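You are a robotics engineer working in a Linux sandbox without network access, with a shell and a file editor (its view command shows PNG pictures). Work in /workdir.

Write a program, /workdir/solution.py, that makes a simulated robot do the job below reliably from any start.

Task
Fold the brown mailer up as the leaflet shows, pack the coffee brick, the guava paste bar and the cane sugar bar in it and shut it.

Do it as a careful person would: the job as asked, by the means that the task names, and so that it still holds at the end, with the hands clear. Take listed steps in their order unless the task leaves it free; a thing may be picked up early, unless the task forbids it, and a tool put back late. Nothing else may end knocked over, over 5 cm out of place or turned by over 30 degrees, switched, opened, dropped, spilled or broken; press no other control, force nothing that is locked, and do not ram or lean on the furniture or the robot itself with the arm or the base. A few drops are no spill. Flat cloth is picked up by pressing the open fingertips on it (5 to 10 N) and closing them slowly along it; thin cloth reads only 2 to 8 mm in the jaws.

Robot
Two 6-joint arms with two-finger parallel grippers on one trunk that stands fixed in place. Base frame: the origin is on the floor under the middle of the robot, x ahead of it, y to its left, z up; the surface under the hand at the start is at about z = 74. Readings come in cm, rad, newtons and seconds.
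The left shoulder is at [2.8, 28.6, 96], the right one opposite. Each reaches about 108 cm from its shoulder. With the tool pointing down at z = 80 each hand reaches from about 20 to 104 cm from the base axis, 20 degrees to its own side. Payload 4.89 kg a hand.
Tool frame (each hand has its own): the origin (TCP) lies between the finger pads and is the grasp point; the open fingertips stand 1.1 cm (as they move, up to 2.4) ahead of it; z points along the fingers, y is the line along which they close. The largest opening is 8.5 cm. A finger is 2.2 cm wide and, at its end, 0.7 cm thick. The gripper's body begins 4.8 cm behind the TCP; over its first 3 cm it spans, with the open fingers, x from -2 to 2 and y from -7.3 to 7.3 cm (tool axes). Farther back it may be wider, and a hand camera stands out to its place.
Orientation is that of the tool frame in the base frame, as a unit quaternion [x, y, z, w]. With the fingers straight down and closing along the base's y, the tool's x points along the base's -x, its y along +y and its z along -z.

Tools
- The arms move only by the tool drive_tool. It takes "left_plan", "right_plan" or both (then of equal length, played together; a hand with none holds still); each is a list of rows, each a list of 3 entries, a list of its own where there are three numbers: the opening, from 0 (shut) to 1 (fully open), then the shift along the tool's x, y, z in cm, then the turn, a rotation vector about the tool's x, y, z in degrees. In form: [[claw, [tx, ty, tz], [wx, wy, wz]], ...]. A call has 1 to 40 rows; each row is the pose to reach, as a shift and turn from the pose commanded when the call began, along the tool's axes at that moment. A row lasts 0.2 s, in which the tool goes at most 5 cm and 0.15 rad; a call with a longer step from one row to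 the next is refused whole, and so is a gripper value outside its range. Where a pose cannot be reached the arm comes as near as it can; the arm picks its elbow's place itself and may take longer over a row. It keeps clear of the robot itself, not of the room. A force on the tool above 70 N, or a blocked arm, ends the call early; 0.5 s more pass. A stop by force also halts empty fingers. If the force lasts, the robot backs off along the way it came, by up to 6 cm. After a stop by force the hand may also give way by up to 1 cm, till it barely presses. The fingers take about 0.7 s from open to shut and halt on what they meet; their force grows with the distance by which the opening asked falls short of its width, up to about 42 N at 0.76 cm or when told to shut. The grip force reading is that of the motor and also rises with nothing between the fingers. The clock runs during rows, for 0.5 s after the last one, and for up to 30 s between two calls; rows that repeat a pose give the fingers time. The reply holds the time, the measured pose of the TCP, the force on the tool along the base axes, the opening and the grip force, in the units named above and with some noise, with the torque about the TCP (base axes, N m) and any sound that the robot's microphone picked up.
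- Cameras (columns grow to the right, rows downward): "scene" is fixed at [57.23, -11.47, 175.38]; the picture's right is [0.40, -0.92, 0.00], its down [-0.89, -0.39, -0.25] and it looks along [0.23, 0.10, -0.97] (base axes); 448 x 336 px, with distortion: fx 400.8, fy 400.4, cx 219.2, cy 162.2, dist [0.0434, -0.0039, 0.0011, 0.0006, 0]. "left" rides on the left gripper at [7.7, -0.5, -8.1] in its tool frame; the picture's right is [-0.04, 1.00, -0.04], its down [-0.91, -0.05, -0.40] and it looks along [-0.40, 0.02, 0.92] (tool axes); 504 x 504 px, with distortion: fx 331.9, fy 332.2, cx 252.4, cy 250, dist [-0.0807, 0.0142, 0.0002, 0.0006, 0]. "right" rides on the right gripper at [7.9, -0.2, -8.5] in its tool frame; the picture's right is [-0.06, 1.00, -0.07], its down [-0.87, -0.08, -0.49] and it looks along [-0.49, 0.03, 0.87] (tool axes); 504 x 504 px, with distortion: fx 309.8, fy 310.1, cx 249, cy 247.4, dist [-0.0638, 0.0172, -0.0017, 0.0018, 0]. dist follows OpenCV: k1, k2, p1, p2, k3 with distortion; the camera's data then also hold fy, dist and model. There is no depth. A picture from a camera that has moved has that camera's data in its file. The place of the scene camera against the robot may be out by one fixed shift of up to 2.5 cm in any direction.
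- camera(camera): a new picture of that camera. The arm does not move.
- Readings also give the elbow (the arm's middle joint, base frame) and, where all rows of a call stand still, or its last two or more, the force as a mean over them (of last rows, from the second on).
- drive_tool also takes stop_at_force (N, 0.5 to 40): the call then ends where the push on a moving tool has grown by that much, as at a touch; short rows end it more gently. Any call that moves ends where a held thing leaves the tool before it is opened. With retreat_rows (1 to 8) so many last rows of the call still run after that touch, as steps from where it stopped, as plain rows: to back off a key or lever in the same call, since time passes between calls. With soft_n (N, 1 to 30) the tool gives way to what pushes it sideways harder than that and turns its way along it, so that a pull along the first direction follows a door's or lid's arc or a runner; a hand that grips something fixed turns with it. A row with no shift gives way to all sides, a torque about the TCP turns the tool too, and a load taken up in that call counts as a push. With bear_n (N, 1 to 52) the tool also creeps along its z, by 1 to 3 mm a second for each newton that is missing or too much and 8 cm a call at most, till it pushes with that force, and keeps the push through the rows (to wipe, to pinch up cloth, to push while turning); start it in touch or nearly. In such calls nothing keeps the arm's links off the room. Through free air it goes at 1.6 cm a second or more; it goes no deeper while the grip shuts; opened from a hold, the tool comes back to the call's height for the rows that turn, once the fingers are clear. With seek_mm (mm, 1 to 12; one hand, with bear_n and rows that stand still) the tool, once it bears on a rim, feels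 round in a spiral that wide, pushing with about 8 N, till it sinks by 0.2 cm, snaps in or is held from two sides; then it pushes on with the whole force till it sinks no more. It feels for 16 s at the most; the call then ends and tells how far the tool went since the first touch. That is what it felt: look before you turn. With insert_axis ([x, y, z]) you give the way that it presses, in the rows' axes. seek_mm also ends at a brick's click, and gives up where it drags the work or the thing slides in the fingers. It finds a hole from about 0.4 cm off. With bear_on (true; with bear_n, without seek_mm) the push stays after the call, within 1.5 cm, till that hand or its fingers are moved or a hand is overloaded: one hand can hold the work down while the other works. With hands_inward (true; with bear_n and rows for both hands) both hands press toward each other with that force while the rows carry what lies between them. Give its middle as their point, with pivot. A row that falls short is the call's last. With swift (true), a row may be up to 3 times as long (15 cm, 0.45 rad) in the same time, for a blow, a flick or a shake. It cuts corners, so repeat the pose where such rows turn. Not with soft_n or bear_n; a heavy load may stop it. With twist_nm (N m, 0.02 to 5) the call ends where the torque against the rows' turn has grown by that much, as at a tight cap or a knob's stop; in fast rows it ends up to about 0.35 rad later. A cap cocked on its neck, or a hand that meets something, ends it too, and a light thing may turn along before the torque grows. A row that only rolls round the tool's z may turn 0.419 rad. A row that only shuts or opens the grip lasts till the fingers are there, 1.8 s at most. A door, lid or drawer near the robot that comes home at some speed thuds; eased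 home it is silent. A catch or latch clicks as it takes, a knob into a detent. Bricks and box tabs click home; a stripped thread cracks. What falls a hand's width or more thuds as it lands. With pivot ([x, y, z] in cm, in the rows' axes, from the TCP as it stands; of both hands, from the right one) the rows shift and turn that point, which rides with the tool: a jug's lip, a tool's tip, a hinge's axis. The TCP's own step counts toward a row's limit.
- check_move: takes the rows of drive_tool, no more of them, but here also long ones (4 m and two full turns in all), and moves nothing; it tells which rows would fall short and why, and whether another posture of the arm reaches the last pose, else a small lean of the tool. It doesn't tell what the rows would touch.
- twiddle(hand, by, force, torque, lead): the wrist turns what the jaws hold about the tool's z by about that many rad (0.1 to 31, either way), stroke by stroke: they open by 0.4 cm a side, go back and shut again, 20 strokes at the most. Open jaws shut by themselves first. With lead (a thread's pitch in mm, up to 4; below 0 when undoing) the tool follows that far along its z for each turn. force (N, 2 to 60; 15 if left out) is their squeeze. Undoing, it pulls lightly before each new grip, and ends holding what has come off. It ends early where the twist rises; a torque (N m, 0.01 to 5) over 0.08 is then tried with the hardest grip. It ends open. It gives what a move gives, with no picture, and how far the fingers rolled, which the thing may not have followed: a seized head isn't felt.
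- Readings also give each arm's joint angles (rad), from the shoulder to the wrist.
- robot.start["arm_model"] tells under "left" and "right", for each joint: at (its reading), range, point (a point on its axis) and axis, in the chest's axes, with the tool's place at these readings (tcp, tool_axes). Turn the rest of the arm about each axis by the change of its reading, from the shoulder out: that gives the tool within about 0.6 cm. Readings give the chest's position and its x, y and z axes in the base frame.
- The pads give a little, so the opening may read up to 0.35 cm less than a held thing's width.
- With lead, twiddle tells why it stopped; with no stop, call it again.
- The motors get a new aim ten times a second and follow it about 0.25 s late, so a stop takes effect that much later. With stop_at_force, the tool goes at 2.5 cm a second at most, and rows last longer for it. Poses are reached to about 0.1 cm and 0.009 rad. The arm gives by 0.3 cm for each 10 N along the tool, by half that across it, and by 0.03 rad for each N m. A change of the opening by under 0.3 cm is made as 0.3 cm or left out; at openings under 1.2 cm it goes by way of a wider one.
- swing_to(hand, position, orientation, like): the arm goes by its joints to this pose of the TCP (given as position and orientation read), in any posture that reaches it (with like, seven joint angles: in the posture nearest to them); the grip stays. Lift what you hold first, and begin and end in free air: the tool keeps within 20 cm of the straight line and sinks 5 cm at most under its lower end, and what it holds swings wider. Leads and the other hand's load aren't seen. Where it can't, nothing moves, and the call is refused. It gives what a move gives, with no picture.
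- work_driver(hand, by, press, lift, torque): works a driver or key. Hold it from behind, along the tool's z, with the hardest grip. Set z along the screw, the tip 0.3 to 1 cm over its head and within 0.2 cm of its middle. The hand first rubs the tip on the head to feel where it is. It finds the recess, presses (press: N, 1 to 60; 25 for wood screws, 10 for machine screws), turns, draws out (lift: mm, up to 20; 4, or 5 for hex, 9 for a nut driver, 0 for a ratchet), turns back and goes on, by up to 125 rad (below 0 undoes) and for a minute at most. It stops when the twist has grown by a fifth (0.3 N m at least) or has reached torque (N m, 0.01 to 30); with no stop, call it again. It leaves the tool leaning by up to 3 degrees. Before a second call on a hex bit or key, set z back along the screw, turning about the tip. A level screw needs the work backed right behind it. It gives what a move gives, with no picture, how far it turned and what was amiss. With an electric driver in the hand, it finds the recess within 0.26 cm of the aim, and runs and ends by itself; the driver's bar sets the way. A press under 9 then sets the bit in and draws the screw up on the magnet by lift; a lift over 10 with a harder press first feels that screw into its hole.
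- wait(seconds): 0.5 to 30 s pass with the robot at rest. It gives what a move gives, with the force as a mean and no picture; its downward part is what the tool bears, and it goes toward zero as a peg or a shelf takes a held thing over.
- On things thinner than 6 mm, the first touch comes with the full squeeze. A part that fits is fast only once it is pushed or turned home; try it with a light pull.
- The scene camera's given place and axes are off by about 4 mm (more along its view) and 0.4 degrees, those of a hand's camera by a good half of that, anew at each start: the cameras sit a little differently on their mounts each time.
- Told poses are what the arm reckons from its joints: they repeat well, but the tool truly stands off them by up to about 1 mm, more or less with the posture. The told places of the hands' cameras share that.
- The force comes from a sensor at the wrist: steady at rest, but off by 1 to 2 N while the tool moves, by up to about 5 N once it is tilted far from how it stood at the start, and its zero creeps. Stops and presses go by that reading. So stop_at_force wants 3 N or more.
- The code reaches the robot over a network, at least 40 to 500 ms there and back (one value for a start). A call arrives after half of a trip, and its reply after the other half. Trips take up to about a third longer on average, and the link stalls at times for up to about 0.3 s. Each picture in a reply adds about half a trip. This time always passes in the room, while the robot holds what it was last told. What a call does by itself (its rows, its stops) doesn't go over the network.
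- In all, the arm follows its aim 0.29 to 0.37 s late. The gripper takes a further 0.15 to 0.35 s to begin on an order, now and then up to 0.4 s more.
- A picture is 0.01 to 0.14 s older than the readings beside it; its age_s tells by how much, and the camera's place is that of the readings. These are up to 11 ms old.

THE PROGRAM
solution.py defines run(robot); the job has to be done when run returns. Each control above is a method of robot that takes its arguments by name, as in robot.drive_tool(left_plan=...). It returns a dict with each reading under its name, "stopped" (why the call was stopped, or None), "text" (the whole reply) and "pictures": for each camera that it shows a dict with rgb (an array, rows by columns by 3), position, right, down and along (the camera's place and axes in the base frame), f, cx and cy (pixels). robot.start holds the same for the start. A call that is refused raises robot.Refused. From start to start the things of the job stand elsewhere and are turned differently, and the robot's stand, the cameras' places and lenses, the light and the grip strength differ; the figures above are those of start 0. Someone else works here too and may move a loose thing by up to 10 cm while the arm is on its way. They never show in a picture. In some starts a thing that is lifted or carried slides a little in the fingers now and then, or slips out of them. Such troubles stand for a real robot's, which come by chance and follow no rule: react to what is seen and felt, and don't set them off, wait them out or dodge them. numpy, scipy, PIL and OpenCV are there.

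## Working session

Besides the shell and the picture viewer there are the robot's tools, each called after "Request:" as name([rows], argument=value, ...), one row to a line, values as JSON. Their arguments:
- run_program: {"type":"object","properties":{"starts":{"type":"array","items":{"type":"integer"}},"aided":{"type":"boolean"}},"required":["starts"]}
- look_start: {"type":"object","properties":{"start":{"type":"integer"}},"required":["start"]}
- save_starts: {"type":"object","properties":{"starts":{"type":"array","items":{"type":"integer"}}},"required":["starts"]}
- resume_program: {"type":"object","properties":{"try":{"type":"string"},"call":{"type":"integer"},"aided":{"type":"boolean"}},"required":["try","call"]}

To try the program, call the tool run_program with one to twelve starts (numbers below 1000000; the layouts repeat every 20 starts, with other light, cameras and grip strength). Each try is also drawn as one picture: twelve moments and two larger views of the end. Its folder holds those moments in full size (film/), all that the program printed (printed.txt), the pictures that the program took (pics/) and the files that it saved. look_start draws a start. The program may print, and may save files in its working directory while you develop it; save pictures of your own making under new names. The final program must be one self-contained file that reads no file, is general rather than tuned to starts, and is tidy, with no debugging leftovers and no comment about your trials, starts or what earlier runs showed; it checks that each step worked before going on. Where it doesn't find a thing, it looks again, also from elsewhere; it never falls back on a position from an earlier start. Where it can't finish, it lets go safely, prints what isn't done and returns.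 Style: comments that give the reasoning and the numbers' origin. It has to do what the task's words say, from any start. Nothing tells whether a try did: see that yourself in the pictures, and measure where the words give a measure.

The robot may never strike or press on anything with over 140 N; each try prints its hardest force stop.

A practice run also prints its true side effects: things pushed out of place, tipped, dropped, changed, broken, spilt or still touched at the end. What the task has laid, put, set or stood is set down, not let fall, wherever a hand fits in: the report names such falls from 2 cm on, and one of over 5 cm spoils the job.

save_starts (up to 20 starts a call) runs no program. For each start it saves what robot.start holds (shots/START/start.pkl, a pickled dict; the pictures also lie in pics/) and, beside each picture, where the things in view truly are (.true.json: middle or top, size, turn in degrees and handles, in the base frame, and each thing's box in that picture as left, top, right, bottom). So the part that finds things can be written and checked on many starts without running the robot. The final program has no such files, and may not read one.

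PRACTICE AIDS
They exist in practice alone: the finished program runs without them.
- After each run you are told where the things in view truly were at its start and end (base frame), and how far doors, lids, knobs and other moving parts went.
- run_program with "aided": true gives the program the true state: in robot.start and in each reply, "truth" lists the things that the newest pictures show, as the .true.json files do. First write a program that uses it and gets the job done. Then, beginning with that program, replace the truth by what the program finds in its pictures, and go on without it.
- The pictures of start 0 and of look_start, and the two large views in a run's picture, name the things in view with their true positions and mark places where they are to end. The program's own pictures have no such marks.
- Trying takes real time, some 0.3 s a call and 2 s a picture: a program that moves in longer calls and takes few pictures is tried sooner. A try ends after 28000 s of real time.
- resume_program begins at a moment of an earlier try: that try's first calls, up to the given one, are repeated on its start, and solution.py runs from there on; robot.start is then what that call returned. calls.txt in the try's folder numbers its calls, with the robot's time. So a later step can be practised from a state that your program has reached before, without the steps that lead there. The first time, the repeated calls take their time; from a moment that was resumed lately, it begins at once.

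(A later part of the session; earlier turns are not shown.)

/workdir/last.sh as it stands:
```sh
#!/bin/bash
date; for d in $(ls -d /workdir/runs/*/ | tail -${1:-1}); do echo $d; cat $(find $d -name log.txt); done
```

```bash
cd /workdir && ./last.sh
```

```text
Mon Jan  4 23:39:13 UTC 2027
/workdir/runs/024_start17/
5 bear90 r 9.55 1.57 1.35 F 2.5 1.5 -1.9 front=81.7 back=85 fearR=-30.4 bearR=87.6 fearL=-30.4 bearL=-11.9 M[0.  0.  0.2] y-82 t0
6 bear150 r 6.13 2.41 1.32 F 2.6 -0.0 -1.7 back=79.5 bearR=148.1
7 rel r 15.56 2.56 4.30 F 1.6 0.8 -1.6 back=77.7 bearR=75.6
8 nudged back=79.5 wingR=9.8 M[-0.7  0.9  0.2] y-75 t0
10 fear90 r 9.51 -1.51 1.35 F 3.4 0.7 -2.1 front=84.7 fearR=79 M[-0.6  0.9  0.2] y-75 t0
11 fear150 r 6.29 -2.10 1.30 F 3.7 3.3 -0.4 front=76.8 fearR=172
12 rel r 15.49 -2.49 4.34 F 1.3 1.0 -1.2 front=74 fearR=90.2 M[-0.6  0.9  0.2] y-76 t0
13 nudged front=89.9 M[0.  0.  0.2] y-75 t0
19 press r 24.82 -0.04 -0.06 F 1.1 -2.5 4.8 
25 press r 24.16 -0.03 -0.04 F 11.5 -1.3 3.9 
26 prefold r 22.64 -0.03 4.40 F 12.3 -1.5 7.9 topR=11.6 innerR=28.9
27 rel r 25.07 -0.02 0.34 F 0.6 0.3 0.3 topR=-0 innerR=9.4
28 p50 r 22.21 0.01 3.64 F 4.8 0.5 2.1 topR=13.2 innerR=32.9
29 outer40 r 16.04 0.01 9.21 F 2.5 0.4 1.3 outerR=31 topR=14.3 innerR=50.5
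30 outer88 r 7.71 0.02 9.99 F 1.1 -0.7 1.4 back=76.1 outerR=75.1 innerR=58.6 bearR=84.7
31 at r 9.83 0.03 8.38 F 1.7 0.1 1.3 outerR=55 topR=10.1 innerR=89.6 bearR=76.9
32 c12 r 8.77 0.01 8.19 F 1.4 -0.5 1.4 back=74.6 outerR=62.3 innerR=90.3 bearR=79.5
33 c25 r 8.26 0.01 7.90 F 1.2 0.6 1.3 outerR=65.3 innerR=92.7 bearR=80.7
34 c40 r 7.90 0.04 7.43 F 1.3 0.3 0.8 outerR=67.2 innerR=97.1 bearR=81.4
35 c55 r 7.63 0.04 7.09 F 0.8 0.1 1.4 outerR=68.2 innerR=100.7
36 c70 r 7.42 0.03 6.88 F 1.2 -1.1 2.9 outerR=68.9 topR=9.4 innerR=103.1
37 ridge r 7.41 0.04 6.84 F 1.4 -1.0 8.5 bearR=82.1
38 ridge r 7.27 0.03 6.79 F 0.1 -1.2 12.3 outerR=70 bearR=85.1
39 ridge r 7.21 0.06 6.76 F -1.9 -3.4 17.5 outerR=70.7 bearR=86.8
40 ridge r 7.06 0.06 6.72 F -5.1 -4.9 21.6 outerR=72 topR=8 innerR=104.5 bearR=89.8
41 ridge r 7.00 0.05 6.70 F -8.2 -6.9 26.5 outerR=72.8 topR=7.2 innerR=105.2 bearR=91.8
42 ridge r 6.98 0.05 6.69 F -8.3 -6.7 26.6 back=75.2
43 rel r 22.17 -0.02 7.67 F 1.8 0.4 -1.1 l -2.88 -0.85 0.41 F -4.0 1.2 24.2 outerR=35.6 topR=1.4 innerR=61.5 bearR=75.6
44 pre r 11.55 0.00 4.96 F 2.9 0.9 -0.3 back=74.5 outerR=59 topR=6 innerR=93.2 bearR=78
45 up r 6.86 0.06 6.92 F 10.3 0.3 -6.4 outerR=82 topR=-6.8 innerR=65.1 bearR=86.6
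46 close r 7.52 0.01 7.03 F 8.1 0.9 -10.5 outerR=67.3 topR=-8.5 innerR=82.3 bearR=81.2 outerL=2.7 M[0.  0.  0.6] y-75 t3
47 p100 gap 7.00 grip 19.1 r 7.28 0.04 5.24 F 10.6 0.0 -8.2 outerR=71 topR=-6.5 innerR=100.9 bearR=82.9 outerL=1.1 M[0.  0.  0.3] y-75 t1
48 p140 gap 6.60 grip 19.4 r 7.64 0.04 3.62 F 4.2 -0.1 4.4 topR=-1.5 innerR=111.9 M[0.  0.  0.2] y-75 t0
49 p155 gap 6.60 grip 20.1 r 7.72 0.05 3.34 F -4.2 -2.9 11.5 outerR=72.1 topR=2.2 innerR=110 bearR=87
50 p165 gap 6.65 grip 20.7 r 8.04 0.05 3.06 F -4.6 -2.4 9.8 back=75.2 outerR=70.9 topR=3.3 innerR=109.2 bearR=83.3
51 p172 gap 6.65 grip 20.4 r 8.28 0.06 2.91 F -9.1 -2.8 9.3 M[ 0.1 -0.   0.2] y-75 t0
52 p180 gap 6.65 grip 21.0 r 8.49 0.04 2.87 F -9.5 -2.5 8.6 topR=4.1 innerR=108.6 outerL=0.5 M[ 0.2 -0.1  0.2] y-75 t0
53 squeeze gap 6.65 r 8.52 0.04 2.87 F -8.8 -2.4 8.6 outerR=70
54 eased gap 6.65 r 8.56 0.06 2.86 F -9.2 -1.2 8.7 M[ 0.3 -0.1  0.2] y-75 t0
55 opened r 8.61 0.06 2.97 F -8.4 -1.3 9.0 back=75.9 bearR=82.6
```

```bash
cd /workdir && cat lib0.py model0.py
```

```text
import numpy as np
from scipy.spatial.transform import Rotation as Rot, Slerp
np.set_printoptions(precision=2, suppress=True, linewidth=200)
HANDS=('left','right')
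import builtins
def print(*a):
    with open('log.txt','a') as f: builtins.print(*a,file=f)

def A(*a): return np.array(a,float)
def unit(v):
    v=np.asarray(v,float); return v/np.linalg.norm(v)
def rx(d): return Rot.from_euler('x',d,degrees=True).as_matrix()
def ry(d): return Rot.from_euler('y',d,degrees=True).as_matrix()
def rz(d): return Rot.from_euler('z',d,degrees=True).as_matrix()
def sind(d): return np.sin(np.radians(d))
def cosd(d): return np.cos(np.radians(d))
def ahead(claw): return 1.1+np.sqrt(5.75**2-(3.7-4.27*(1-claw))**2)-4.4
# tool down, camera toward mailer -y
DOWN=np.array([[0,-1,0],[-1,0,0],[0,0,-1.]]).T
class Rig:
    def __init__(s,robot):
        s.robot=robot; s.r=robot.start; s.n=0
        if 'left_position' not in s.r: s.r=robot.wait(seconds=0.5)
        s.p={};s.R={};s.c={}
        for h in HANDS:
            s.sync(h); s.c[h]=float(np.clip(s.r[h+'_finger_gap']/8.5,0,1))
        s.o=np.zeros(3); s.M=np.eye(3); s.T={}
        s.note(robot.start)
    def note(s,r):
        s.fresh=set()
        for t in r.get('truth') or []:
            s.T[t['name']]=t; s.fresh.add(t['name'])
    def frame_from_truth(s,z=None):
        m=s.T['brown mailer']; yaw=m['yaw']
        s.o=A(m['centre'][0],m['centre'][1],z if z is not None else s.o[2]); s.M=rz(yaw)
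    def sync(s,h):
        s.p[h]=np.array(s.r[h+'_position']); s.R[h]=Rot.from_quat(s.r[h+'_orientation']).as_matrix()
    def tip(s,h):
        R=Rot.from_quat(s.r[h+'_orientation']).as_matrix()
        return s.M.T@(np.array(s.r[h+'_position'])+R[:,2]*ahead(s.c[h])-s.o)
    def ctip(s,h): return s.M.T@(s.p[h]+s.R[h][:,2]*ahead(s.c[h])-s.o)
    def cR(s,h): return s.M.T@s.R[h]
    def F(s,h): return s.M.T@np.array(s.r.get(h+'_mean force',s.r[h+'_ft_force']))
    def path(s,h,wps,v):
        t,R,c=s.ctip(h),s.cR(h),s.c[h]; out=[]
        for w in wps:
            t1=t if w[0] is None else np.asarray(w[0],float)
            R1=w[1] if len(w)>1 and w[1] is not None else R
            c1=w[2] if len(w)>2 else c
            rv=Rot.from_matrix(R.T@R1).as_rotvec()
            n=max(1,int(np.ceil(max(np.linalg.norm(t1-t)/(v*0.2),np.linalg.norm(rv)/0.13)-1e-6)))
            for k in range(1,n+1):
                a=k/n; Rk=s.M@R@Rot.from_rotvec(rv*a).as_matrix(); ck=c+(c1-c)*a
                out.append((s.o+s.M@(t+(t1-t)*a)-Rk[:,2]*ahead(ck),Rk,ck))
            t,R,c=t1,R1,c1
        return out
    def go(s,left=None,right=None,v=15,hold=0,**kw):
        P={h:s.path(h,w,v) for h,w in (('left',left),('right',right)) if w}
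        n=max(map(len,P.values()))+hold
        for h in P: P[h]+= [P[h][-1]]*(n-len(P[h]))
        i=0
        while i<n:
            a={h+'_plan':[[float(c),(s.R[h].T@(p-s.p[h])).tolist(),Rot.from_matrix(s.R[h].T@R).as_rotvec(degrees=True).tolist()] for p,R,c in P[h][i:i+40]] for h in P}
            s.r=s.robot.drive_tool(**a,**kw); s.n+=1; s.note(s.r); st=s.r['stopped']
            for h in P:
                s.p[h],s.R[h],s.c[h]=P[h][i:i+40][-1]
                e=np.linalg.norm(s.p[h]-s.r[h+'_position'])
                if st or 'bear_n' in kw or 'soft_n' in kw: s.sync(h)
                elif e>2.2: print('OFF',h,round(e,2),s.extra())
            if st and 'left the tool' in st:
                print('resume',st[:32]); k=int(st.split()[3])
                d=[sum(np.linalg.norm(P[h][j][0]-s.p[h])+30*Rot.from_matrix(s.R[h].T@P[h][j][1]).magnitude() for h in P) for j in range(i,min(n,i+k))]
                i+=int(np.argmin(d)); continue
            if st:
                if 'stop_at_force' not in kw or 'limit' in st: print('STOP',st); raise RuntimeError(st)
                break
            i+=40
        x=s.extra()
        if x: print('  >>',s.n,x)
        return s.r
    def extra(s):
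        return [l for l in s.r['text'].split('\n') if not l.startswith(('stops so far','stopped in','t:','left_','right_','chest','left joints','right joints'))]
    def pic(s,*cams):
        f=set()
        for c in cams or ('scene',):
            r=s.robot.camera(camera=c); s.n+=1; s.note(r); f|=s.fresh
        s.fresh=f
        return r['pictures'][c]
    def ang(s):
        o=[]
        for n in sorted(s.fresh):
            t=s.T[n]
            if 'now' in t and abs(t['now'])>0.5: o.append(''.join(w[0] for w in n.split()[2:])+'=%g'%t['now'])
        if 'brown mailer' in s.fresh:
            m=s.T['brown mailer']; o.append('M%s y%g t%g'%(s.M.T@(m['centre']-s.o),m['yaw'],m['tilt']))
        return ' '.join(o)
    def log(s,tag,*hs):
        print(s.n,tag,*['%s %s F%s'%(h[0],s.tip(h),np.round(s.F(h),1)) for h in hs],s.ang())
    def wait(s,t=0.5):
        s.r=s.robot.wait(seconds=t); s.n+=1; s.note(s.r)
    def reframe(s):
        m=s.T['brown mailer']; s.o[:2]=m['centre'][:2]
        P={'left outer wall':(-9.33,0),'right outer wall':(9.33,0),'front wall':(0,-5.15),'back wall':(0,5.15)}
        yaw=m['yaw']; num=den=0
        for n,p in P.items():
            n='brown mailer '+n
            if n in s.fresh:
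                q=(rz(-yaw)@(np.array(s.T[n]['pivot'])-m['centre']))[:2]; num+=p[0]*q[1]-p[1]*q[0]; den+=p[0]**2+p[1]**2
        s.M=rz(yaw+(np.clip(np.degrees(num/den),-.5,.5) if den else 0))
NAMES={'front':'front wall','back':'back wall','lid':'lid','tuck':'tuck flap'}
for _t,_w in(('R','right'),('L','left')):
    NAMES.update({'outer'+_t:_w+' outer wall','top'+_t:_w+' wall top','inner'+_t:_w+' inner wall','fear'+_t:_w+' front ear','bear'+_t:_w+' back ear','wing'+_t:_w+' lid wing'})
def tang(g):
    return {k:g.T['brown mailer '+v]['now'] for k,v in NAMES.items() if 'brown mailer '+v in g.T}
def _ang(s):
    o=['%s=%g'%(k,s.T['brown mailer '+v]['now']) for k,v in NAMES.items() if 'brown mailer '+v in s.fresh and abs(s.T['brown mailer '+v]['now']-s.__dict__.setdefault('seen',{}).get(k,0))>0.6 and not s.seen.__setitem__(k,s.T['brown mailer '+v]['now'])]
    if 'brown mailer' in s.fresh:
        m=s.T['brown mailer']; t='M%s y%g t%g'%(np.round(s.M.T@(m['centre']-s.o),1),m['yaw'],m['tilt'])
        if t!=s.__dict__.get('lastM'): o.append(t); s.lastM=t
    return ' '.join(o)
Rig.ang=_ang
def _log(s,tag,*hs): print(s.n,tag,*['%s %.2f %.2f %.2f F %.1f %.1f %.1f'%(h[0],*s.tip(h),*s.F(h)) for h in hs],s.ang())
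Rig.log=_log
def press(g,h,d,N,step=0.25,n=10):
    F0=g.F(h)
    for k in range(n):
        f=-(g.F(h)-F0)@d
        if f>N*0.85: break
        g.go(**{h:[(g.ctip(h)+d*np.clip((N-f)/48,0.1,step),)]})
    g.log('press',h)
def _panels():
    def both(h): return h+[(-x,y) for x,y in h[::-1]]
    P={'base':(None,(0,0),(1,0),both([(9.33,-5.15),(9.33,5.15)])),
       'front':('base',(0,-5.15),(-1,0),both([(9.0,-11.68),(9.0,-5.15)])),
       'back':('base',(0,5.15),(1,0),both([(9.0,5.15),(9.0,11.7)])),
       'lid':('back',(0,11.72),(1,0),both([(8.22,11.72),(8.22,21.63)])),
       'tuck':('lid',(0,21.63),(1,0),both([(7.75,21.63),(7.75,25.4),(7.5,26.4),(6.75,27.17),(5.7,27.45)]))}
    side={'outer':('base',9.33,[(9.33,-5.28),(15.84,-5.28),(15.84,5.28),(9.33,5.28)]),
          'top':('outer',15.84,[(15.84,-4.87),(16.51,-4.87),(16.51,4.87),(15.84,4.87)]),
          'inner':('top',16.51,[(16.51,-4.87),(22.85,-4.55),(22.85,4.55),(16.51,4.87)]),
          'fear':('front',9.0,[(9,-11.45),(11.25,-11.25),(13.75,-9.85),(13.75,-5.9),(13.4,-5.5),(9,-5.45)]),
          'bear':('back',9.0,[(9,5.45),(13.4,5.5),(13.75,5.9),(13.75,9.85),(11.25,11.25),(9,11.45)]),
          'wing':('lid',8.22,[(8.22,11.9),(9.6,12.2),(10.9,12.9),(12.2,14),(13.8,16.1),(13.8,19),(8.22,20.9)])}
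    for s,t in((1,'R'),(-1,'L')):
        for n,(par,x,poly) in side.items():
            P[n+t]=(par+t if par in side else par,(s*x,0),(0,-s),[(s*a,b) for a,b in poly][::s])
    return P
PANELS=_panels()
def frames(ang):
    F={}
    for n,(par,piv,ax,_) in PANELS.items():
        if par is None: F[n]=(np.eye(3),np.zeros(3)); continue
        R=Rot.from_rotvec(A(*ax,0)*np.radians(ang.get(n,0))).as_matrix(); p=A(*piv,0.15)
        Rp,tp=F[par]; F[n]=(Rp@R,Rp@(p-R@p)+tp)
    return F
def on(ang,n,x,y,z=0.0):
    R,t=frames(ang)[n]; return R@A(x,y,0.15+z)+t
```

```bash
cd /workdir && cat s1.py e1.py && cat geo.py && cat last.sh mont.py t2.py && ls runs | tail -30
```

```text
UP=A(0,0,1)
def hs(s): return ('right','left') if s>0 else ('left','right')
def edge_fold(g,h,chain,panel,ye,sg,a0,a1,x=0,v=12):
    def wp(a):
        e=on(chain(a),panel,0,ye,-.15); c=on(chain(a),panel,0,ye-sg*1.6,-.15)
        return ((x,sg*(max(sg*e[1],sg*c[1])+1.1-(.25 if a<50 else 0)),max(0.05,min(c[2],e[2]-1.3)) if a<90 else c[2]),)
    g.go(**{h:[wp(a) for a in np.linspace(a0,a1,int(abs(a1-a0)/7)+2)]},v=v)
def lift(g,h,d,c,N=15,top=45):
    press(g,h,-UP,4,0.15,n=6)
    F0=g.F(h)
    press(g,h,-d,N,0.5)
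    t=g.ctip(h); r=t@d-0.7-c; z=max(t[2],-.15)+.25
    g.go(**{h:[(t+d*(r*cosd(a)-z*sind(a)-r)+UP*(r*sind(a)+z*cosd(a)-z),) for a in range(5,top+1,5)]},v=4); g.log('prefold',h)
def front(g):
    RL=rz(-35)@ry(-45)@DOWN
    g.go(left=[((-5,4,15),RL,0),((0,4,0.8),)],right=[((8,-14,22),DOWN,0.7),((0,-13.2,6),)],v=22)
    g.pic('right','left')
    g.go(right=[((0,-13.2,0.5),),((0,-13.1,0.2),)])
    press(g,'left',-UP,35,1.0)
    lift(g,'right',A(0,-1,0),5.15)
    g.go(right=[((0,-13.3,5.5),),((0,-13.3,0.3),)]); g.log('rel','right'); g.reframe()
    ch=lambda a:dict(front=a)
    a0=15
    for a1 in(162,166,170):
        edge_fold(g,'right',ch,'front',-11.68,-1,a0,135); edge_fold(g,'right',ch,'front',-11.68,-1,135,a1,v=3); g.wait(1); g.log('front%d'%a1,'right')
        edge_fold(g,'right',ch,'front',-11.68,-1,a1,68,v=20); g.log('rel'); a0=70
        if tang(g)['front']>86: break
def back(g):
    g.go(right=[((3,-10,12),),((14,0,14),),((12,20,12),),((0,28.9,5),),((0,28.9,0.5),),((0,28.9,0.2),)],v=22)
    g.pic('right','scene')
    lift(g,'right',A(0,1,0),21.63)
    g.go(right=[((0,29,5.5),),((0,29,0.5),)]); g.log('rel','right'); g.reframe()
    g.go(left=[((0,4,2),),((-12,2,6),),((-17,0,4),ry(-15)@rz(-90)@DOWN,0.9),((-17,0,0.9),)],v=22)
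    press(g,'left',-UP,28,1.0)
    tp=tang(g)['tuck']
    ch=lambda a:dict(back=a,lid=min(10,a),tuck=tp+2)
    edge_fold(g,'right',ch,'tuck',27.45,1,0,60); g.log('back60','right')
    edge_fold(g,'right',ch,'tuck',27.45,1,60,100); g.log('back','right')
def back2(g):
    R=rx(-15)@rz(90)@DOWN; w='right'
    ch=lambda a:dict(back=a,lid=6,tuck=24)
    g.go(right=[touch(ch(125),'tuck',0,25,R),touch(ch(128),'lid',0,21,R),touch(ch(128),'lid',0,12,R),touch(ch(130),'back',0,10.4,R)],v=10); g.log('slid',w)
    for a1 in(162,):
        g.go(right=[touch(ch(a),'back',0,10.4,R) for a in np.linspace(130,a1,6)],v=3); g.wait(1); g.pic('scene'); g.log('back%d'%a1,w)
        g.go(right=[touch(ch(a),'back',0,10.4,R) for a in np.linspace(a1,128,4)]+[touch(ch(128),'lid',0,12,R),touch(ch(125),'lid',0,21,R)]+[touch(ch(a),'tuck',0,25,R) for a in range(120,69,-10)],v=12)
    g.go(right=[((5,14,28),),((20,0,28),DOWN)],left=[((-18,0,12),),((-20,0,20),DOWN)],v=22); g.pic('scene'); g.reframe(); g.log('walls')
def hold(g,s):
    w,h=hs(s)
    R=rx(10)@DOWN
    g.go(**{h:[((-12*s,-4,12),R,0.5),((-3.3*s,-2.5,10),),((-3.3*s,-0.5,1.0),)]},v=15)
    press(g,h,-UP,28,1.0); g.reframe()
def ears(g,s):
    w,h=hs(s); t='R' if s>0 else 'L'
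    for e,sg,n in(('bear',1,'back'),('fear',-1,'front')):
        T=dict(front=88,back=88)
        def wp(a,d=(0,0,0)):
            R=rx(15*(sg>0)*np.clip((a+20)/60,0,1))@ry(s*np.interp(a,(50,110),(52,45)))@DOWN
            return (touch({**T,e+t:a},e+t,s*12.7,sg*6.5,R)[0]+d,R,0)
        g.go(**{w:[wp(-45,(8*s,1*sg,6)),wp(-45,(4*s,1.5*sg,0.5))]},v=20)
        g.go(**{w:[wp(-45,(0,1.5*sg,0))]+[wp(a) for a in range(-40,91,10)]},v=8); g.log(e+'90',w)
        g.go(**{w:[wp(a) for a in range(100,151,10)]},v=12); g.log(e+'150',w)
        g.go(**{w:[wp(a) for a in range(140,59,-10)]+[wp(60,(4*s,0,3))]},v=20); g.log('rel',w); g.reframe()
        R=ry(s*60)@DOWN; p=lambda a:touch({n:a},n,s*8,sg*8.5,R); q=p(70)[0]
        g.go(**{w:[((15*s,q[1],q[2]),R),p(70),p(93),p(93),p(70),((15*s,q[1],q[2]),)]},v=8); g.log('nudged')
def leave(g):
    g.go(**{h:[(g.ctip(h)*A(1,1,0)+A(0,0,max(12,g.ctip(h)[2])),),((20*s,0,18),DOWN)] for h,s in(('left',-1),('right',1))},v=22)
def snd(g): return g.r.get('sound') or ''
def side(g,s):
    w,h=hs(s); t='R' if s>0 else 'L'
    RW=lambda tl:ry(s*tl)@rz(90*s)@DOWN
    g.go(**{w:[((24.9*s,0,8),RW(0),0),((24.9*s,0,0.6),),((24.8*s,0,0.2),)]},v=20)
    g.pic(w)
    lift(g,w,A(s,0,0),16.4,11,40)
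    g.go(**{w:[((25*s,0,4.5),),((25*s,0,0.4),)]}); g.log('rel',w); g.reframe()
    def wp(o,p,u,tl):
        e=on({'outer'+t:o,'top'+t:p*.2,'inner'+t:p*.8},'inner'+t,s*23.2,0,-.15)*A(s,1,1); al=max(o+p,90-tl)
        q=e-u*A(cosd(al),0,sind(al))+0.4*A(sind(al),0,-cosd(al))
        return ((q+0.7*A(cosd(tl),0,-sind(tl))-0.4*A(sind(tl),0,cosd(tl)))*A(s,1,1),RW(tl),0)
    g.go(**{w:[wp(0,p,0.8+p/100,0) for p in range(15,51,5)]},v=6); g.log('p50',w)
    for a0,a1 in((5,40),(45,88)):
        g.go(**{w:[wp(a,50,1.3+a/60,0) for a in np.linspace(a0,a1,8)]},v=8); g.log('outer%d'%a1,w)
def touch(ang,panel,x,y,R,claw=0,off=0):
    n=-frames(ang)[panel][0][:,2]
    c=on(ang,panel,x,y,-.15)+n*(off+0.4+0.7*abs(n@R[:,0])+0.3*abs(n@R[:,1]))
    return (c+0.4*R[:,2],R,claw)
def crimp(g,s):
    w,h=hs(s); t='R' if s>0 else 'L'
    RW=lambda tl:ry(s*tl)@rz(90*s)@DOWN
    wp=lambda o,tp,i,tl:touch({'outer'+t:o,'top'+t:tp,'inner'+t:i},'inner'+t,s*17.5,0,RW(tl))
    g.go(**{w:[wp(70,3,30,0),wp(88,5,35,0)]},v=5); g.log('at',w)
    for tp in(12,25,40,55,70):
        g.go(**{w:[wp(91,tp,45,0)]},v=2); g.log('c%d'%tp,w)
    for k in range(6):
        g.go(**{w:[(g.ctip(w)-0.25*UP,RW(-2*k))]}); g.log('ridge',w)
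        if g.F(w)[2]>30: break
    g.go(**{w:[(g.ctip(w)+UP*1,RW(0)),((12*s,0,8),RW(10)),((17*s,0,6),),((22*s,0,8),ry(45*s)@DOWN,1)]},v=8); g.log('rel',w,h); g.reframe()
def roll(g,s):
    w,h=hs(s); t='R' if s>0 else 'L'
    def wo(x,z,gap,tl): return (A(s*x,0,z)-gap/2*A(s*cosd(tl),0,-sind(tl)),ry(s*tl)@DOWN,gap/8.5)
    g.go(**{w:[wo(19,3,8.5,45),wo(14.5,1.8,8.5,45)]},v=10); g.log('pre',w)
    g.go(**{w:[wo(9.33+3.6*cosd(a)+.15*sind(a),.15+3.6*sind(a)-.15*cosd(a),8.5,45) for a in range(35,91,5)]},v=5); g.log('up',w)
    def wp(p):
        tp=np.interp(p,(90,160,180),(50,85,75))
        c=on({'outer'+t:90,'top'+t:tp,'inner'+t:p-tp},'inner'+t,s*21.0,0,-.15); tl=np.interp(p,(60,100,170),(42,25,0))
        gap=(9.5-s*c[0])/cosd(tl)
        return (c+gap/2*A(s*cosd(tl),0,-sind(tl)),ry(s*tl)@DOWN,gap/8.5)
    g.go(**{w:[wo(9.48,3.75+a,8.5-2*a,45) for a in np.linspace(0,1,6)]},v=5); g.log('close',w)
    p0=70
    for p1 in(100,140,155,165,172,180):
        g.go(**{w:[wp(p) for p in np.linspace(p0,p1,8)]},v=5); g.log('p%d gap %.2f grip %.1f'%(p1,g.r[w+'_finger_gap'],g.r[w+'_grasp_force']),w); p0=p1
    g.go(**{w:[(None,None,0.07)]},hold=3); g.log('squeeze gap %.2f'%g.r[w+'_finger_gap'],w)
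    g.go(**{w:[(None,None,0.14)]},hold=3); g.log('eased gap %.2f'%g.r[w+'_finger_gap'],w)
    g.go(**{w:[(None,None,0.4)]},hold=3); g.log('opened',w)
    g.pic(w)
def upright(g,s):
    w,h=hs(s); R=ry(s*50)@DOWN
    for n,sg in(('front',-1),('back',1)):
        wp=lambda a:touch({n:a},n,s*8,sg*10.3,R)
        p=wp(50)[0]
        g.go(**{w:[((14*s,0,5),R),((14*s,p[1],p[2]),),wp(50)]},v=12)
        g.go(**{w:[wp(a) for a in range(55,81,5)]},v=4); g.log(n+'80',w,h)
        g.go(**{w:[wp(a) for a in(85,88,91)]},v=4); g.log(n+'90',w,h)
        g.go(**{w:[wp(70),wp(55),((14*s,p[1],p[2]),)]},v=10); g.log('rel',h)
def ridge(g,s):
    w,h=hs(s); R=ry(s*25)@DOWN
    g.go(**{w:[((14*s,0,6),),((12*s,0,9.5),R),((8.4*s,0,8.2),),((8.4*s,0,7.6),)]},v=10)
    for k in range(8):
        g.go(**{w:[(g.ctip(w)-0.25*UP,)]}); g.log('ridge',w,h)
        if g.F(w)[2]>35: break
    g.go(**{w:[((9*s,0,9.5),),((14*s,0,11),)]},v=5); g.log('off',h)
    g.go(**{h:[(g.ctip(h)+UP*1,),((3*s,0,2),)]},v=5); g.log('off',h); g.pic(w,'scene')
def begin(robot):
    g=Rig(robot); 
    if 'brown mailer' not in g.T or len(tang(g))<16: g.pic('scene')
    g.frame_from_truth(g.T['brown mailer']['foot_top_z'][0]); g.reframe(); return g
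def run(robot):
    g=begin(robot); g.pic('scene','right'); ears(g,1); side(g,1); crimp(g,1); roll(g,1)
import numpy as np, cv2, pickle
exec(open('/workdir/lib0.py').read()); exec(open('/workdir/model0.py').read())
from builtins import print
from scipy.spatial import ConvexHull
def parts(claw):
    d=4.27*(1-claw); dz=ahead(claw)-1.1; P={}
    def circ(y,z,r): return [(y+r*np.cos(a),z+r*np.sin(a)) for a in np.arange(8)*np.pi/4]
    th=np.arctan2(3.7,4.4)-np.arctan2(3.7-d,4.4+dz)
    e=(3.06+3.15*np.cos(th)+.41*np.sin(th),-8.35+3.15*np.sin(th)-.41*np.cos(th))
    S={'pad':(1.1,[(y-d,z+dz) for y in(4.27,5.0) for z in(-2.65,1.1)]),
       'fol':(1.35,[(5.0-d,-0.6+dz)]+circ(6.82-d,-4+dz,.55)+circ(5.02-d,-3.35+dz,.55)),
       'spr':(1.95,circ(1.32,-7.75,.6)+circ(5.02-d,-3.35+dz,.6)),
       'cou':(1.2,circ(*e,.7)+circ(6.82-d,-4+dz,.55)),'drv':(1.2,circ(*e,.7)+circ(3.06,-8.35,.7))}
    for s in(1,-1):
        for n,(w,q) in S.items(): P[n+'+-'[s<0]]=np.array([(x,s*y,z) for y,z in q for x in(-w,w)])
    cyl=lambda r,a,b:np.array([(x,y,z) for x,y in circ(0,0,r) for z in(a,b)])
    P['body']=np.vstack([cyl(3.9,-14.2,-9),[(x,y,-6.5) for x in(-3,3) for y in(-3,3)]])
    P['cam']=np.array([A(7.9,0,-8.3)+ry(-26)@A(x,y,z) for x in(-2.2,2.2) for y in(-2.2,2.2) for z in(-2.6,0)])
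    P['brk']=np.array([(x,y,z+k) for x,z in((3,-13.5),(8.5,-11)) for y in(-.8,.8) for k in(-.4,.4)])
    P['wr3']=cyl(4.2,-19,-14.2); P['wr2']=cyl(5,-30,-19)
    return P
_c={}
def samples(claw):
    k=round(claw,2)
    if k not in _c:
        o={}
        for n,v in parts(k).items():
            pts=[]
            for t in ConvexHull(v).simplices:
                a,b,c=v[t]; m=int(max(np.linalg.norm(b-a),np.linalg.norm(c-a),np.linalg.norm(c-b))/(0.35 if n[:3] in('pad','fol') else 0.7))+1
                pts+=[a+(b-a)*i/m+(c-a)*j/m for i in range(m+1) for j in range(m+1-i)]
            pts=np.array(pts); _,i=np.unique(np.round(pts/0.25),axis=0,return_index=True); o[n]=np.vstack([pts[i],v])
        _c[k]=o
    return _c[k]
def place(pose,v):
    t,R,c=pose; return (np.asarray(t,float)-R[:,2]*ahead(c))+v@R.T
def clear(pose,ang,lim=0.6):
    F=frames(ang); out={}
    for gn,v in samples(pose[2]).items():
        W=place(pose,v); out[(gn,'table')]=W[:,2].min()
        for n,(R,t) in F.items():
            L=(W-t)@R; poly=np.array(PANELS[n][3],float); e=np.roll(poly,-1,0)-poly; nr=np.c_[e[:,1],-e[:,0]]; nr/=np.linalg.norm(nr,axis=1)[:,None]
            d=(L[:,:2]@nr.T-(poly*nr).sum(1)).max(1); h=abs(L[:,2]-.15)-.15
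            D=np.hypot(np.maximum(d,0),np.maximum(h,0)).min()
            ins=d<0
            if D<0.2 and ins.any():
                z=L[ins,2]-.15; pen=min(z.max()+.15,.15-z.min())
                if pen>0: D=-min(pen,-d[h<0.2].min() if (h<0.2).any() else pen)
            out[(gn,n)]=D
    return ' '.join('%s/%s:%.2f'%(*k,v) for k,v in sorted(out.items(),key=lambda x:x[1]) if v<lim)
def hands(a,b):
    from scipy.spatial import cKDTree
    best=(99,)
    for n,v in samples(a[2]).items():
        T=cKDTree(place(a,v))
        for m,w in samples(b[2]).items(): best=min(best,(round(float(T.query(place(b,w[::3]))[0].min()),1),n,m))
    return best
def draw(scenes,fn='/workdir/v/a.png',S=9,W=420,H=340):
    rows=[]
    for V in (np.array([[1,0,0],[0,0,-1],[0,1,0.]]),np.array([[0,1,0],[0,0,-1],[-1,0,0.]]),np.array([[1,0,0],[0,-1,0],[0,0,-1.]])):
        row=[]
        for ang,poses in scenes:
            im=np.full((H,W,3),255,np.uint8); O=[]
            for n,(R,t) in frames(ang).items(): O.append((np.array([R@A(x,y,z)+t for x,y in PANELS[n][3] for z in(0,.3)]),(120,170,210)))
            for k,p in enumerate(poses):
                for n,v in parts(p[2]).items(): O.append((place(p,v),[(200,160,120),(140,200,140)][k]))
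            for v,c in sorted(O,key=lambda o:-(o[0]@V[2]).mean()):
                h=cv2.convexHull((v@V[:2].T*S+(W/2,H-20 if V[1,2] else H/2)).astype(np.int32)); o=im.copy(); cv2.fillPoly(o,[h],c); im=cv2.addWeighted(im,.4,o,.6,0); cv2.polylines(im,[h],True,(40,40,40))
            row.append(im)
        rows.append(np.hstack(row))
    cv2.imwrite(fn,np.vstack(rows))
AM=pickle.load(open('/workdir/shots/0/start.pkl','rb'))['arm_model']
def fk(h,q):
    m=AM[h]; R=np.eye(3); t=A(0,0,96); ax=[];pt=[]
    for i in range(7):
        a=np.array(m['axis'][i]); p=np.array(m['point'][i]); ax.append(R@a); pt.append(R@p+t)
        Ri=cv2.Rodrigues(a*(q[i]-m['at'][i]))[0]; t=R@(p-Ri@p)+t; R=R@Ri
    return R@m['tcp']+t,R@np.array(m['tool_axes']).T,np.array(ax),np.array(pt)
def ik(h,p,R,q):
    q=np.array(q,float); lo,hi=np.array(AM[h]['range']).T
    for _ in range(60):
        p0,R0,ax,pt=fk(h,q); e=np.r_[(p-p0)/30,cv2.Rodrigues(R@R0.T)[0].ravel()]
        if np.linalg.norm(e)<1e-3: break
        J=np.c_[np.cross(ax,p0-pt)/30,ax].T; d=J.T@np.linalg.solve(J@J.T+1e-3*np.eye(6),e)
        q=np.clip(q+d*min(1,.25/abs(d).max()),lo,hi)
    return q,np.linalg.norm(e)*30,pt
def reach(h,pose,o,yaw):
    M=rz(yaw); t,R,c=pose; R=M@R; p=A(*o)+M@np.asarray(t,float)-R[:,2]*ahead(c)
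    q,e,pt=ik(h,p,R,AM[h]['at']); return np.round(np.degrees(q[[0,1,3,4,5,6]])),round(e,1),pt[4].round(0)
#!/bin/bash
date; for d in $(ls -d /workdir/runs/*/ | tail -${1:-1}); do echo $d; cat $(find $d -name log.txt); done
import sys,cv2,numpy as np
H=int(sys.argv[1]); ims=[cv2.imread(f) for f in sys.argv[2:]]
ims=[cv2.resize(i,(int(i.shape[1]*H/i.shape[0]),H),interpolation=cv2.INTER_AREA if H<i.shape[0] else cv2.INTER_CUBIC) for i in ims]
rows=[[]]
for i in ims:
    if sum(j.shape[1] for j in rows[-1])+i.shape[1]>1600: rows.append([])
    rows[-1].append(i)
rows=[np.hstack(r) for r in rows]; W=max(r.shape[1] for r in rows)
cv2.imwrite('/workdir/v/a.png',np.vstack([np.pad(r,((0,0),(0,W-r.shape[1]),(0,0))) for r in rows]))
from geo import *
exec(open('s1.py').read())
T=dict(front=86,back=87,lid=2,tuck=18,fearR=-30)
for lean,t0,t1,tw in((0,55,55,0),(15,50,45,0),(20,50,35,0),(25,50,30,0),(10,60,50,0),(20,45,45,0)):
    print(lean,t0,t1,tw)
    for a in(-35,0,40,90,120,150):
        R=rx(lean*min(1,max(0,a+35)/75))@ry(np.interp(a,(50,110),(t0,t1)))@rz(tw)@DOWN
        p=touch({**T,'bearR':a},'bearR',12.7,6.6,R)
        c=clear(p,{**T,'bearR':max(a,-20)},0.5); c=' '.join([x for x in c.split() if not(x.startswith('pad') and 'bearR' in x)][:4])
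        if c: print('  ',a,c)
002_start1
003_start0
004_start14
005_start14
006_start14
007_start17
007_start2
009_start17
010_start17
010_start22
011_start17
012_start17
013_start17
014_start17
015_start17
016_start17
017_start17
018_start17
019_start17
020_start17
021_start17
022_start17
023_start17
024_start17
```

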